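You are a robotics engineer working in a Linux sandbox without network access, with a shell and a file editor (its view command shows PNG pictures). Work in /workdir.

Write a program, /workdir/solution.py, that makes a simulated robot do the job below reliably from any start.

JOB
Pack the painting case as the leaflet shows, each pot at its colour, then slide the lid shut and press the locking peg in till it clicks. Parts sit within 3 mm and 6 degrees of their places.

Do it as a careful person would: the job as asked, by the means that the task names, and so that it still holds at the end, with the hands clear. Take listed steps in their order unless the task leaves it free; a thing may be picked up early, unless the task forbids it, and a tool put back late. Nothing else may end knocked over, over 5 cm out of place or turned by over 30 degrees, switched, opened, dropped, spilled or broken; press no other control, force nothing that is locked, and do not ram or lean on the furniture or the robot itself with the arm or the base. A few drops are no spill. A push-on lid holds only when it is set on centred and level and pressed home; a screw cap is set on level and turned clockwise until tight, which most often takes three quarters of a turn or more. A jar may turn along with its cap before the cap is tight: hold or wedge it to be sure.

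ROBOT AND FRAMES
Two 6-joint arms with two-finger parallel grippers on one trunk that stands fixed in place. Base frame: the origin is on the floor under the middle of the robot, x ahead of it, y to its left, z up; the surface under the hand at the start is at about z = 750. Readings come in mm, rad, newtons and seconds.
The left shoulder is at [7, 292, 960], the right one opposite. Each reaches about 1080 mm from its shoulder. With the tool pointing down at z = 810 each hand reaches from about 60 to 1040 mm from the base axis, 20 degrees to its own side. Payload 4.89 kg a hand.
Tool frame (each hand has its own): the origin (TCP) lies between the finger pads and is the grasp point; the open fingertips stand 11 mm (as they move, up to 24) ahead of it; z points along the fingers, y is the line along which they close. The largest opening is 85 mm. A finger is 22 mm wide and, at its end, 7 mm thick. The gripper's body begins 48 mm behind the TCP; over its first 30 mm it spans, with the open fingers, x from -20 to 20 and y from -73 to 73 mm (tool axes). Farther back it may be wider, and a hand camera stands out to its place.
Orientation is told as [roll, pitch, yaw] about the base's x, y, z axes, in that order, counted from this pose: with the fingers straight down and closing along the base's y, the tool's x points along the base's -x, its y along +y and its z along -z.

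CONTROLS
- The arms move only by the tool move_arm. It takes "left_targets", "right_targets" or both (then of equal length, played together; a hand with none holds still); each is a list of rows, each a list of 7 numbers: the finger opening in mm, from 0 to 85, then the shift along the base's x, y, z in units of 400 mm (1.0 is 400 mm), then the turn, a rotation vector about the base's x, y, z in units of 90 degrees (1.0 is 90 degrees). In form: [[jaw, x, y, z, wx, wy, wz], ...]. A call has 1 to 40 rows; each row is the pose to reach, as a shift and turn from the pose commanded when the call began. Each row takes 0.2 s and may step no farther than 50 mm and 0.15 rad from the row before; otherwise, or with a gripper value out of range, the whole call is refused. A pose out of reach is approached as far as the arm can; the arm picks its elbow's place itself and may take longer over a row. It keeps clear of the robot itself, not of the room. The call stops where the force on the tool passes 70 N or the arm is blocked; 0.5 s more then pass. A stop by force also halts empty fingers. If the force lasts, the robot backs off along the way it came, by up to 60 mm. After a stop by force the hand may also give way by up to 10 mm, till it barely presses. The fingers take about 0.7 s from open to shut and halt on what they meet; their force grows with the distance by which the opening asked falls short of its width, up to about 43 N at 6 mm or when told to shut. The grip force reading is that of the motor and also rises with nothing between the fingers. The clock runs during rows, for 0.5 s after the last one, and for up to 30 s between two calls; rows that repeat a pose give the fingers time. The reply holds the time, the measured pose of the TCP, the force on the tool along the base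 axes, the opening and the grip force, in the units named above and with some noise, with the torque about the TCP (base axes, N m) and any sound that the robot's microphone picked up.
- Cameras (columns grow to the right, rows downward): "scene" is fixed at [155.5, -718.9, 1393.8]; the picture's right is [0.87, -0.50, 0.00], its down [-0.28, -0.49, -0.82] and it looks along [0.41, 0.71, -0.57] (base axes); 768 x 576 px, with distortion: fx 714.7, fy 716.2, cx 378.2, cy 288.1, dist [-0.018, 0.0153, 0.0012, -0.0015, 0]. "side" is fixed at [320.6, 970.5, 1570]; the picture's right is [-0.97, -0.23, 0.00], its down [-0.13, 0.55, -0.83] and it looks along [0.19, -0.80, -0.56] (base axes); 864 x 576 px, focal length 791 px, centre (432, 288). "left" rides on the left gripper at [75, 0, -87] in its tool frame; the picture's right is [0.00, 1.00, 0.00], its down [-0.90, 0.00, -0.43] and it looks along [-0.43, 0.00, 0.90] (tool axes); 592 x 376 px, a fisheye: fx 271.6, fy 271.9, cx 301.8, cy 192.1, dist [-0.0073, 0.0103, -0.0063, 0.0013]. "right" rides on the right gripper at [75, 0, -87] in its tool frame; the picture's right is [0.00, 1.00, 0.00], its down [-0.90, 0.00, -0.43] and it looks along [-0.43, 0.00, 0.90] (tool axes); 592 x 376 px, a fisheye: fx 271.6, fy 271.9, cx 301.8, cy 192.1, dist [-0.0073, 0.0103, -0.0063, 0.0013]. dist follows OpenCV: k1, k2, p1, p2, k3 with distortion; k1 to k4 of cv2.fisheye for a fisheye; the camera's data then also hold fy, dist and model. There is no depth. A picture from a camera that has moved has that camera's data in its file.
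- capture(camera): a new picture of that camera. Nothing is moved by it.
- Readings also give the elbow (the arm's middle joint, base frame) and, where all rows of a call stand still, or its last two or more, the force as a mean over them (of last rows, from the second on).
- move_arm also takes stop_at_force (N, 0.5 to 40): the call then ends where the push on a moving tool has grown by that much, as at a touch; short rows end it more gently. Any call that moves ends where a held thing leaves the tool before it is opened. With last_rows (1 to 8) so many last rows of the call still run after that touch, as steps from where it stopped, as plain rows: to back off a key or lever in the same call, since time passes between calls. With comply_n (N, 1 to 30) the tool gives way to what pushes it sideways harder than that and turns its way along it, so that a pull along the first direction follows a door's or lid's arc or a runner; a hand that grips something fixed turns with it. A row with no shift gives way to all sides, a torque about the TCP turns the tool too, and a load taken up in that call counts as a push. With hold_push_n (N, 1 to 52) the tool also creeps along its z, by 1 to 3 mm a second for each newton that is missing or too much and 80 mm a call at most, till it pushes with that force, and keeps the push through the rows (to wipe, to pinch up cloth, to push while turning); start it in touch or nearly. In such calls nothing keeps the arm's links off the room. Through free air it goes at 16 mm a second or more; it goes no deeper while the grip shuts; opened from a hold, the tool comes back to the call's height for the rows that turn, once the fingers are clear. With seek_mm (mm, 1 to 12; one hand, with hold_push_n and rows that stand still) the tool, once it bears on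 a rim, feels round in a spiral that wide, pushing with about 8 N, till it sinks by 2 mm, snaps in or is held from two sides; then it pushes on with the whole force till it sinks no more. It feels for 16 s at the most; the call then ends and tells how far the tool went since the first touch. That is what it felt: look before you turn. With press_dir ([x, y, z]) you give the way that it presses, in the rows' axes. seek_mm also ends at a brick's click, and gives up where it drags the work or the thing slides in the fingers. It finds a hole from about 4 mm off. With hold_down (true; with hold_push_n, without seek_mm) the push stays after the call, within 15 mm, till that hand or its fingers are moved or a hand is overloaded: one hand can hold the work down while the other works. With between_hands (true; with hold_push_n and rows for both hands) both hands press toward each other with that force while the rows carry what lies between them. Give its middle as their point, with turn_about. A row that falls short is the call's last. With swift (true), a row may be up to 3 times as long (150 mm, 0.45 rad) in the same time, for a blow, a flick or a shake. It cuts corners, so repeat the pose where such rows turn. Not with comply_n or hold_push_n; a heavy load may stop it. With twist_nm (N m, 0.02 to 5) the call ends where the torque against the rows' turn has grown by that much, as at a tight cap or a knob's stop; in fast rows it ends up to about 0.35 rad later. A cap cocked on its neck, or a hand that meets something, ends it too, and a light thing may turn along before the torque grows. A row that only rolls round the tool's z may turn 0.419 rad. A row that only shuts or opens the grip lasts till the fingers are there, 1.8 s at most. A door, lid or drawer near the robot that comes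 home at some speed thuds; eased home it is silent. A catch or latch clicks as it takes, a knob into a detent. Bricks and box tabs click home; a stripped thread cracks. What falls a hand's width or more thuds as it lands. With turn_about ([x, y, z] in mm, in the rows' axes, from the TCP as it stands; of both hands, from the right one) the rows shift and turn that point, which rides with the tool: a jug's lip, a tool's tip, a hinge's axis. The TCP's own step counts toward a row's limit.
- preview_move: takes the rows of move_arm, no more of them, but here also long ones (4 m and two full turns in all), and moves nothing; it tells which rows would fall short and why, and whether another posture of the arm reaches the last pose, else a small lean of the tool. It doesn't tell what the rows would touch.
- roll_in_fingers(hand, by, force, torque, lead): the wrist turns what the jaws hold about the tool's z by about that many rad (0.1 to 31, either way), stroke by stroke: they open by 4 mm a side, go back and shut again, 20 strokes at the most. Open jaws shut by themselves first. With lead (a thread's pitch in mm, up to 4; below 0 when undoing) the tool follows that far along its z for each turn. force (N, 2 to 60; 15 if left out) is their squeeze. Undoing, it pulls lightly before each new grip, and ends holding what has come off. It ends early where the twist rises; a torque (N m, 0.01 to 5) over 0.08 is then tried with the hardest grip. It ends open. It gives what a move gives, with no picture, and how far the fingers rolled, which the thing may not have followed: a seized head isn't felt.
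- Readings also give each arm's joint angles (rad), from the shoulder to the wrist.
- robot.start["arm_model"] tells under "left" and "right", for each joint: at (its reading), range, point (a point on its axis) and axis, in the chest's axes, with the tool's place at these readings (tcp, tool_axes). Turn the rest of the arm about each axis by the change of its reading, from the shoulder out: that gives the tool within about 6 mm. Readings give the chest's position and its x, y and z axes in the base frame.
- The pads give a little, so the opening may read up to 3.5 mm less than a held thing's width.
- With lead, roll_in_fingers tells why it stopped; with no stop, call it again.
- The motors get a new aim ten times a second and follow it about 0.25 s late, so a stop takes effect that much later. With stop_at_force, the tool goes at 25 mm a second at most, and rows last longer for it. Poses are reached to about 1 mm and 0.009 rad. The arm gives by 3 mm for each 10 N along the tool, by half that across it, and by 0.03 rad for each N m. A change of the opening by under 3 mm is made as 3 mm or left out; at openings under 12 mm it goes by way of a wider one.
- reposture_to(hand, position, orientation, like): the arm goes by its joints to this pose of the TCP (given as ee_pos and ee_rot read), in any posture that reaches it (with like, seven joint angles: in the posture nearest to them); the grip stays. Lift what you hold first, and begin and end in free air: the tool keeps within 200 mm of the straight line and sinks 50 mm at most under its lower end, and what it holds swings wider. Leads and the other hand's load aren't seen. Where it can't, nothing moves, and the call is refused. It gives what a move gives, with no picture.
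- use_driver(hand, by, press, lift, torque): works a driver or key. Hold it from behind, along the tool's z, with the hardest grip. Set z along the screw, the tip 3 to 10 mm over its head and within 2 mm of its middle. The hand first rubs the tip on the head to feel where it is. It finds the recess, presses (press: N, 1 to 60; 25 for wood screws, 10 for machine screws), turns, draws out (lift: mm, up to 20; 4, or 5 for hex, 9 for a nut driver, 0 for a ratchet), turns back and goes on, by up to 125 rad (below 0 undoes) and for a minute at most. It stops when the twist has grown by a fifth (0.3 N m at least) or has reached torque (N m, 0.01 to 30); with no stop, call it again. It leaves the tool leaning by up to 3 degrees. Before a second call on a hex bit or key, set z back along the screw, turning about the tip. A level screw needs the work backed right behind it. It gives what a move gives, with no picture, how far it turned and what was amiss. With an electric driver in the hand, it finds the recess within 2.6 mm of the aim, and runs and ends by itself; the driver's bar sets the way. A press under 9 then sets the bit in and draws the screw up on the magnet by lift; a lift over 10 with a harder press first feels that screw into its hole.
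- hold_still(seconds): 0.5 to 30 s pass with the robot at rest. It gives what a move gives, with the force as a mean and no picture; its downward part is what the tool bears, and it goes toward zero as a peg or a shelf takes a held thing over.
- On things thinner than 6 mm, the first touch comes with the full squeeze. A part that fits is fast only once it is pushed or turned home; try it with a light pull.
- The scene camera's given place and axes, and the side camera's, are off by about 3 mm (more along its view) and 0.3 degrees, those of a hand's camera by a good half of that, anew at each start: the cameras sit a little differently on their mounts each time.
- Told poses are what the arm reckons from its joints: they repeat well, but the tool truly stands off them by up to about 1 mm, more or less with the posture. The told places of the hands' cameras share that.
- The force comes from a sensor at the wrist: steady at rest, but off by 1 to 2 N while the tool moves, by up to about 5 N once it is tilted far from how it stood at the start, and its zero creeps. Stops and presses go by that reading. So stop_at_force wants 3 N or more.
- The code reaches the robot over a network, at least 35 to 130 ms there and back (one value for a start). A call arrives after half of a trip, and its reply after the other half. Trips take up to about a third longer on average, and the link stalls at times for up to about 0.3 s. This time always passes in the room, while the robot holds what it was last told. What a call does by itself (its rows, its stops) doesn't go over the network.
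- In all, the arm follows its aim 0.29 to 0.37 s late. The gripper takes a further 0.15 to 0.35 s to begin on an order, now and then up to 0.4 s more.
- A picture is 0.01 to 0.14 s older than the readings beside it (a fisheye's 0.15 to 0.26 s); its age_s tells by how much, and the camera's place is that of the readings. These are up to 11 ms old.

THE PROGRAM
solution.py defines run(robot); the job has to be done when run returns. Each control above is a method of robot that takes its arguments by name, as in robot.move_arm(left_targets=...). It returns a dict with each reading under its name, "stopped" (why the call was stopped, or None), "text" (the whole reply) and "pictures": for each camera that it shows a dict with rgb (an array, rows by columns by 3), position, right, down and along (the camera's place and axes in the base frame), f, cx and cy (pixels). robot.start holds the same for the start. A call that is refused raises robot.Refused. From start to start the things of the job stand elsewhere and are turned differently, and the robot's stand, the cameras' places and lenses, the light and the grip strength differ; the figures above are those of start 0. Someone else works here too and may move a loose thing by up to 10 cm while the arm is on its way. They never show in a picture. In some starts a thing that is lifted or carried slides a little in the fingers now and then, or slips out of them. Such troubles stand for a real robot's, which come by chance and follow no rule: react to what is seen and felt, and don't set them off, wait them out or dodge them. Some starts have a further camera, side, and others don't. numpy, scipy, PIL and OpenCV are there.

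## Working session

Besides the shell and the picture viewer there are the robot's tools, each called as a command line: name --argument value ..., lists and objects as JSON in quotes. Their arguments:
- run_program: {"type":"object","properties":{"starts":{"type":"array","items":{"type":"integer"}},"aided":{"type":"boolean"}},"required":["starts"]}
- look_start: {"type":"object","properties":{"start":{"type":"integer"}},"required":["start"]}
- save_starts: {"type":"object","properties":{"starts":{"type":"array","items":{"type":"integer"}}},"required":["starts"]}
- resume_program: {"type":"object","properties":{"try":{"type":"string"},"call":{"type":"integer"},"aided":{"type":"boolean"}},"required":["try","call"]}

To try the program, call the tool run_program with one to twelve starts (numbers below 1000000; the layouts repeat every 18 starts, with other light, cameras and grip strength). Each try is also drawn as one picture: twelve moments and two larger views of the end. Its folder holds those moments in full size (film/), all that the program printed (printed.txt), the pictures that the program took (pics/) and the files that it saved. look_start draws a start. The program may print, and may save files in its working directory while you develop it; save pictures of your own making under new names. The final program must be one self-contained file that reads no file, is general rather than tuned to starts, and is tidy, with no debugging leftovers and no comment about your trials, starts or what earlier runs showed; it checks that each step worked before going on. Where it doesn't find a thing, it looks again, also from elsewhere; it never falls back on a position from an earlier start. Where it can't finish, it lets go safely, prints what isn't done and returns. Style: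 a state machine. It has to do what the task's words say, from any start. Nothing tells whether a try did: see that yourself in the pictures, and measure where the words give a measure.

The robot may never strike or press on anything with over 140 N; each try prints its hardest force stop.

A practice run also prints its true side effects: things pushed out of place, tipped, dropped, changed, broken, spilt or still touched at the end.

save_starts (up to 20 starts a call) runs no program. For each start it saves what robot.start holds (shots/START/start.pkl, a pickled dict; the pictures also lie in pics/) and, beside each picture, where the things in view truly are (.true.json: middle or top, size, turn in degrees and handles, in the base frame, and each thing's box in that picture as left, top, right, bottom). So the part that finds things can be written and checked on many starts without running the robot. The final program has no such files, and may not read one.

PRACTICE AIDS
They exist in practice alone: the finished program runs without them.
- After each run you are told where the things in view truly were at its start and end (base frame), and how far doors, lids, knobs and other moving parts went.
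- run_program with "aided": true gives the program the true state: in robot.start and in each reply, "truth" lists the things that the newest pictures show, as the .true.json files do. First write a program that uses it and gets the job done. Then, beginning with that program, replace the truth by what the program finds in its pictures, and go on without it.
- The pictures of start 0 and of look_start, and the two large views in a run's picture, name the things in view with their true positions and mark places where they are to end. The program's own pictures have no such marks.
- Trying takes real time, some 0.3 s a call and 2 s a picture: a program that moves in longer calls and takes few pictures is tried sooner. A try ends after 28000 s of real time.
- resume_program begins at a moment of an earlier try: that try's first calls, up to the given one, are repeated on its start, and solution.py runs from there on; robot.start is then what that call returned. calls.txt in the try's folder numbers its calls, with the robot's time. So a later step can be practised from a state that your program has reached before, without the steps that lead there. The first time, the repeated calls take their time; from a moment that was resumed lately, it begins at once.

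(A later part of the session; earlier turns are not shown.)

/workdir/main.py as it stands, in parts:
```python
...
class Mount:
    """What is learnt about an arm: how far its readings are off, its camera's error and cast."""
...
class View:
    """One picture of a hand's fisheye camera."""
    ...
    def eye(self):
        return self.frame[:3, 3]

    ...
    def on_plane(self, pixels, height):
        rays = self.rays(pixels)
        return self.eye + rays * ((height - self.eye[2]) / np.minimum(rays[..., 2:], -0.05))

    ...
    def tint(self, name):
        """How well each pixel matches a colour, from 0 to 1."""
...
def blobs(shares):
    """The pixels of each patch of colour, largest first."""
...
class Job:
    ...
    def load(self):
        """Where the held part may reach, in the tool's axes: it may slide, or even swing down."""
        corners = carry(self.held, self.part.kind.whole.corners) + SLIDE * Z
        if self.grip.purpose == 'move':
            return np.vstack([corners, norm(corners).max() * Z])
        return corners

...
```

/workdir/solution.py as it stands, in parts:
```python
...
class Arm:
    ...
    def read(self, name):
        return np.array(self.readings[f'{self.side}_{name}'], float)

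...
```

View /workdir/a.png

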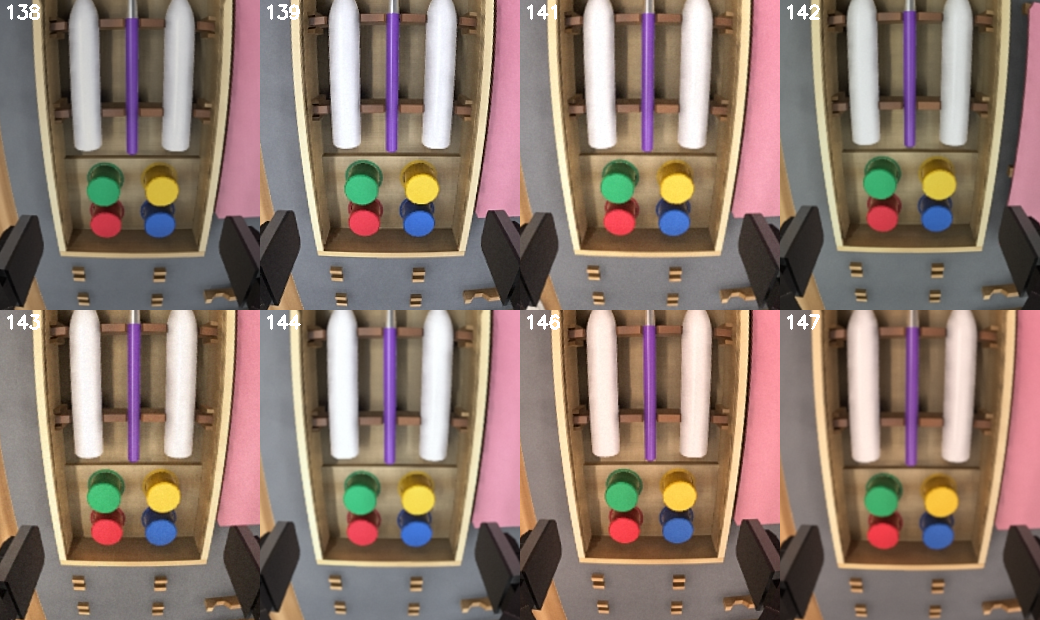

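View /workdir/leaf0.png

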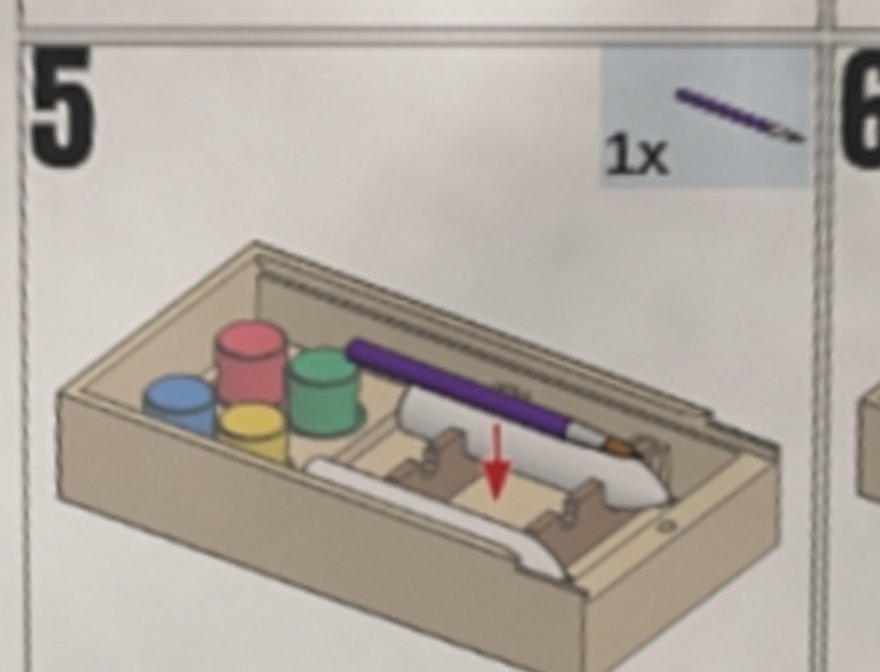

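```bash
cd /workdir && python3 - <<'E'
import ast,re,collections
src=open('solution.py').read(); t=ast.parse(src)
defs=set()
for n in ast.walk(t):
    if isinstance(n,(ast.FunctionDef,ast.ClassDef)): defs.add(n.name)
for n in t.body:
    if isinstance(n,ast.Assign):
        for x in ast.walk(n.targets[0]):
            if isinstance(x,ast.Name): defs.add(x.id)
    if isinstance(n,(ast.Import,ast.ImportFrom)):
        defs|={a.asname or a.name for a in n.names}
c=collections.Counter(re.findall(r'\w+',src))
print('used once only:',[d for d in defs if c[d]<2])
# unused locals
for f in ast.walk(t):
    if isinstance(f,ast.FunctionDef):
        st={x.id for x in ast.walk(f) if isinstance(x,ast.Name) and isinstance(x.ctx,ast.Store)}
        ld={x.id for x in ast.walk(f) if isinstance(x,ast.Name) and isinstance(x.ctx,ast.Load)}
        u=st-ld-{'_'}
        if u: print(f.name,u)
import cv2,numpy as np,glob
rows=[]
for d in ('runs/064_start143','runs/062_start135'):
    P=[p for p in sorted(glob.glob(d+'/pics/*_right.png')) if 70<int(p.split('/')[-1][:3])<95][:4]
    print(P); rows.append(np.hstack([cv2.resize(cv2.imread(p),None,fx=.6,fy=.6) for p in P[:4]]))
cv2.imwrite('b.png',np.vstack(rows))
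E
```

```text
used once only: ['__post_init__']
['runs/064_start143/pics/074_right.png', 'runs/064_start143/pics/076_right.png', 'runs/064_start143/pics/082_right.png', 'runs/064_start143/pics/090_right.png']
['runs/062_start135/pics/074_right.png', 'runs/062_start135/pics/076_right.png', 'runs/062_start135/pics/082_right.png', 'runs/062_start135/pics/090_right.png']
```

View /workdir/b.png

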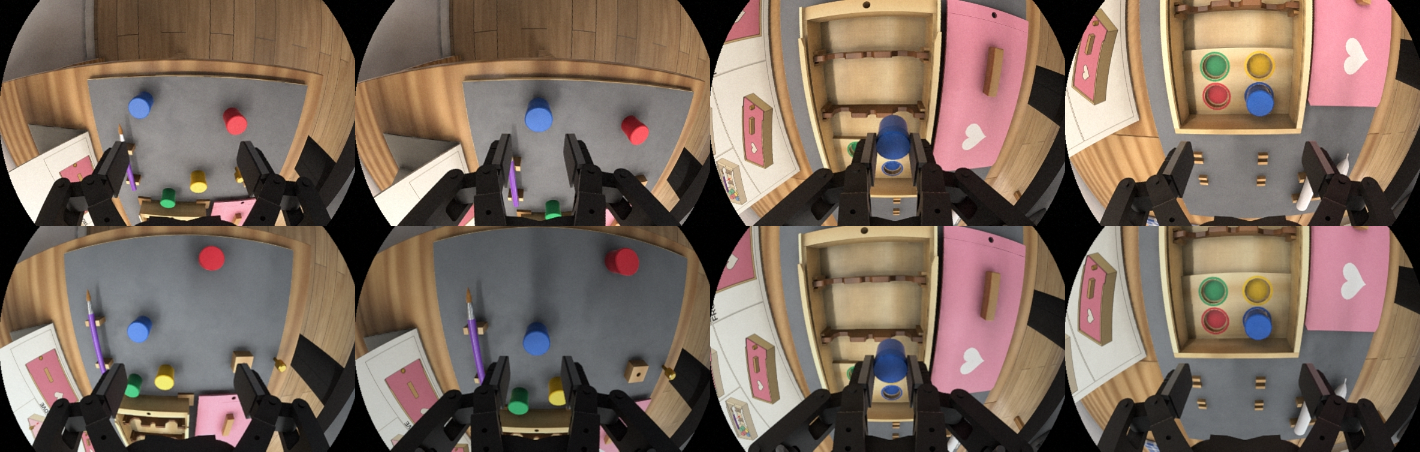

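```bash
cd /workdir && python3 - <<'E'
import cv2,numpy as np,glob,sys,json
import main as M
rows=[]
for d in ('runs/064_start143','runs/062_start135'):
    P=[p for p in sorted(glob.glob(d+'/pics/*_right.png')) if 90<int(p.split('/')[-1][:3])<112][:4]
    rows.append(np.hstack([cv2.resize(cv2.imread(p),None,fx=.6,fy=.6) for p in P[:4]]))
    for p in P:
        j=json.load(open(p[:-4]+'.json')); j['rgb']=cv2.imread(p)[...,::-1]; j['position']=np.array(j['position'])
        v=M.View(j,M.Mount(),np.eye(4),85)
        print(p,[v.on_plane(b,780).mean(0)[:2].round() for b in list(M.blobs(v.tint('red')))[:1]])
cv2.imwrite('b.png',np.vstack(rows))
E
```

```text
runs/064_start143/pics/092_right.png [array([ 525., -336.])]
runs/064_start143/pics/095_right.png [array([ 527., -335.])]
runs/064_start143/pics/102_right.png [array([ 607., -307.])]
runs/064_start143/pics/105_right.png [array([ 601., -307.])]
runs/062_start135/pics/092_right.png [array([ 579., -362.])]
runs/062_start135/pics/094_right.png [array([ 579., -362.])]
runs/062_start135/pics/102_right.png [array([ 671., -332.])]
runs/062_start135/pics/104_right.png [array([ 673., -334.])]
```

View /workdir/b.png

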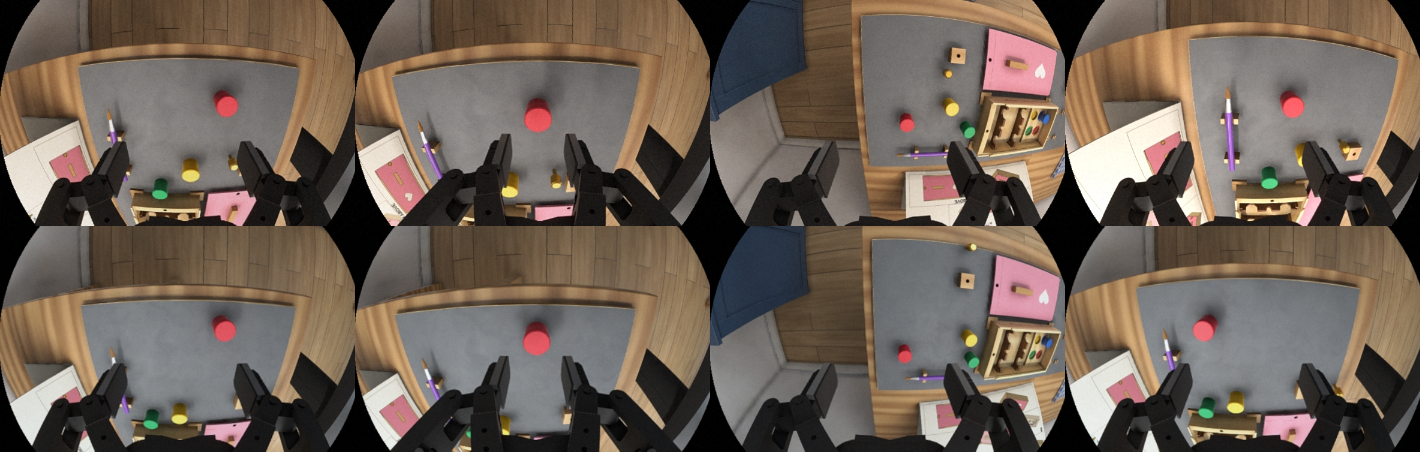

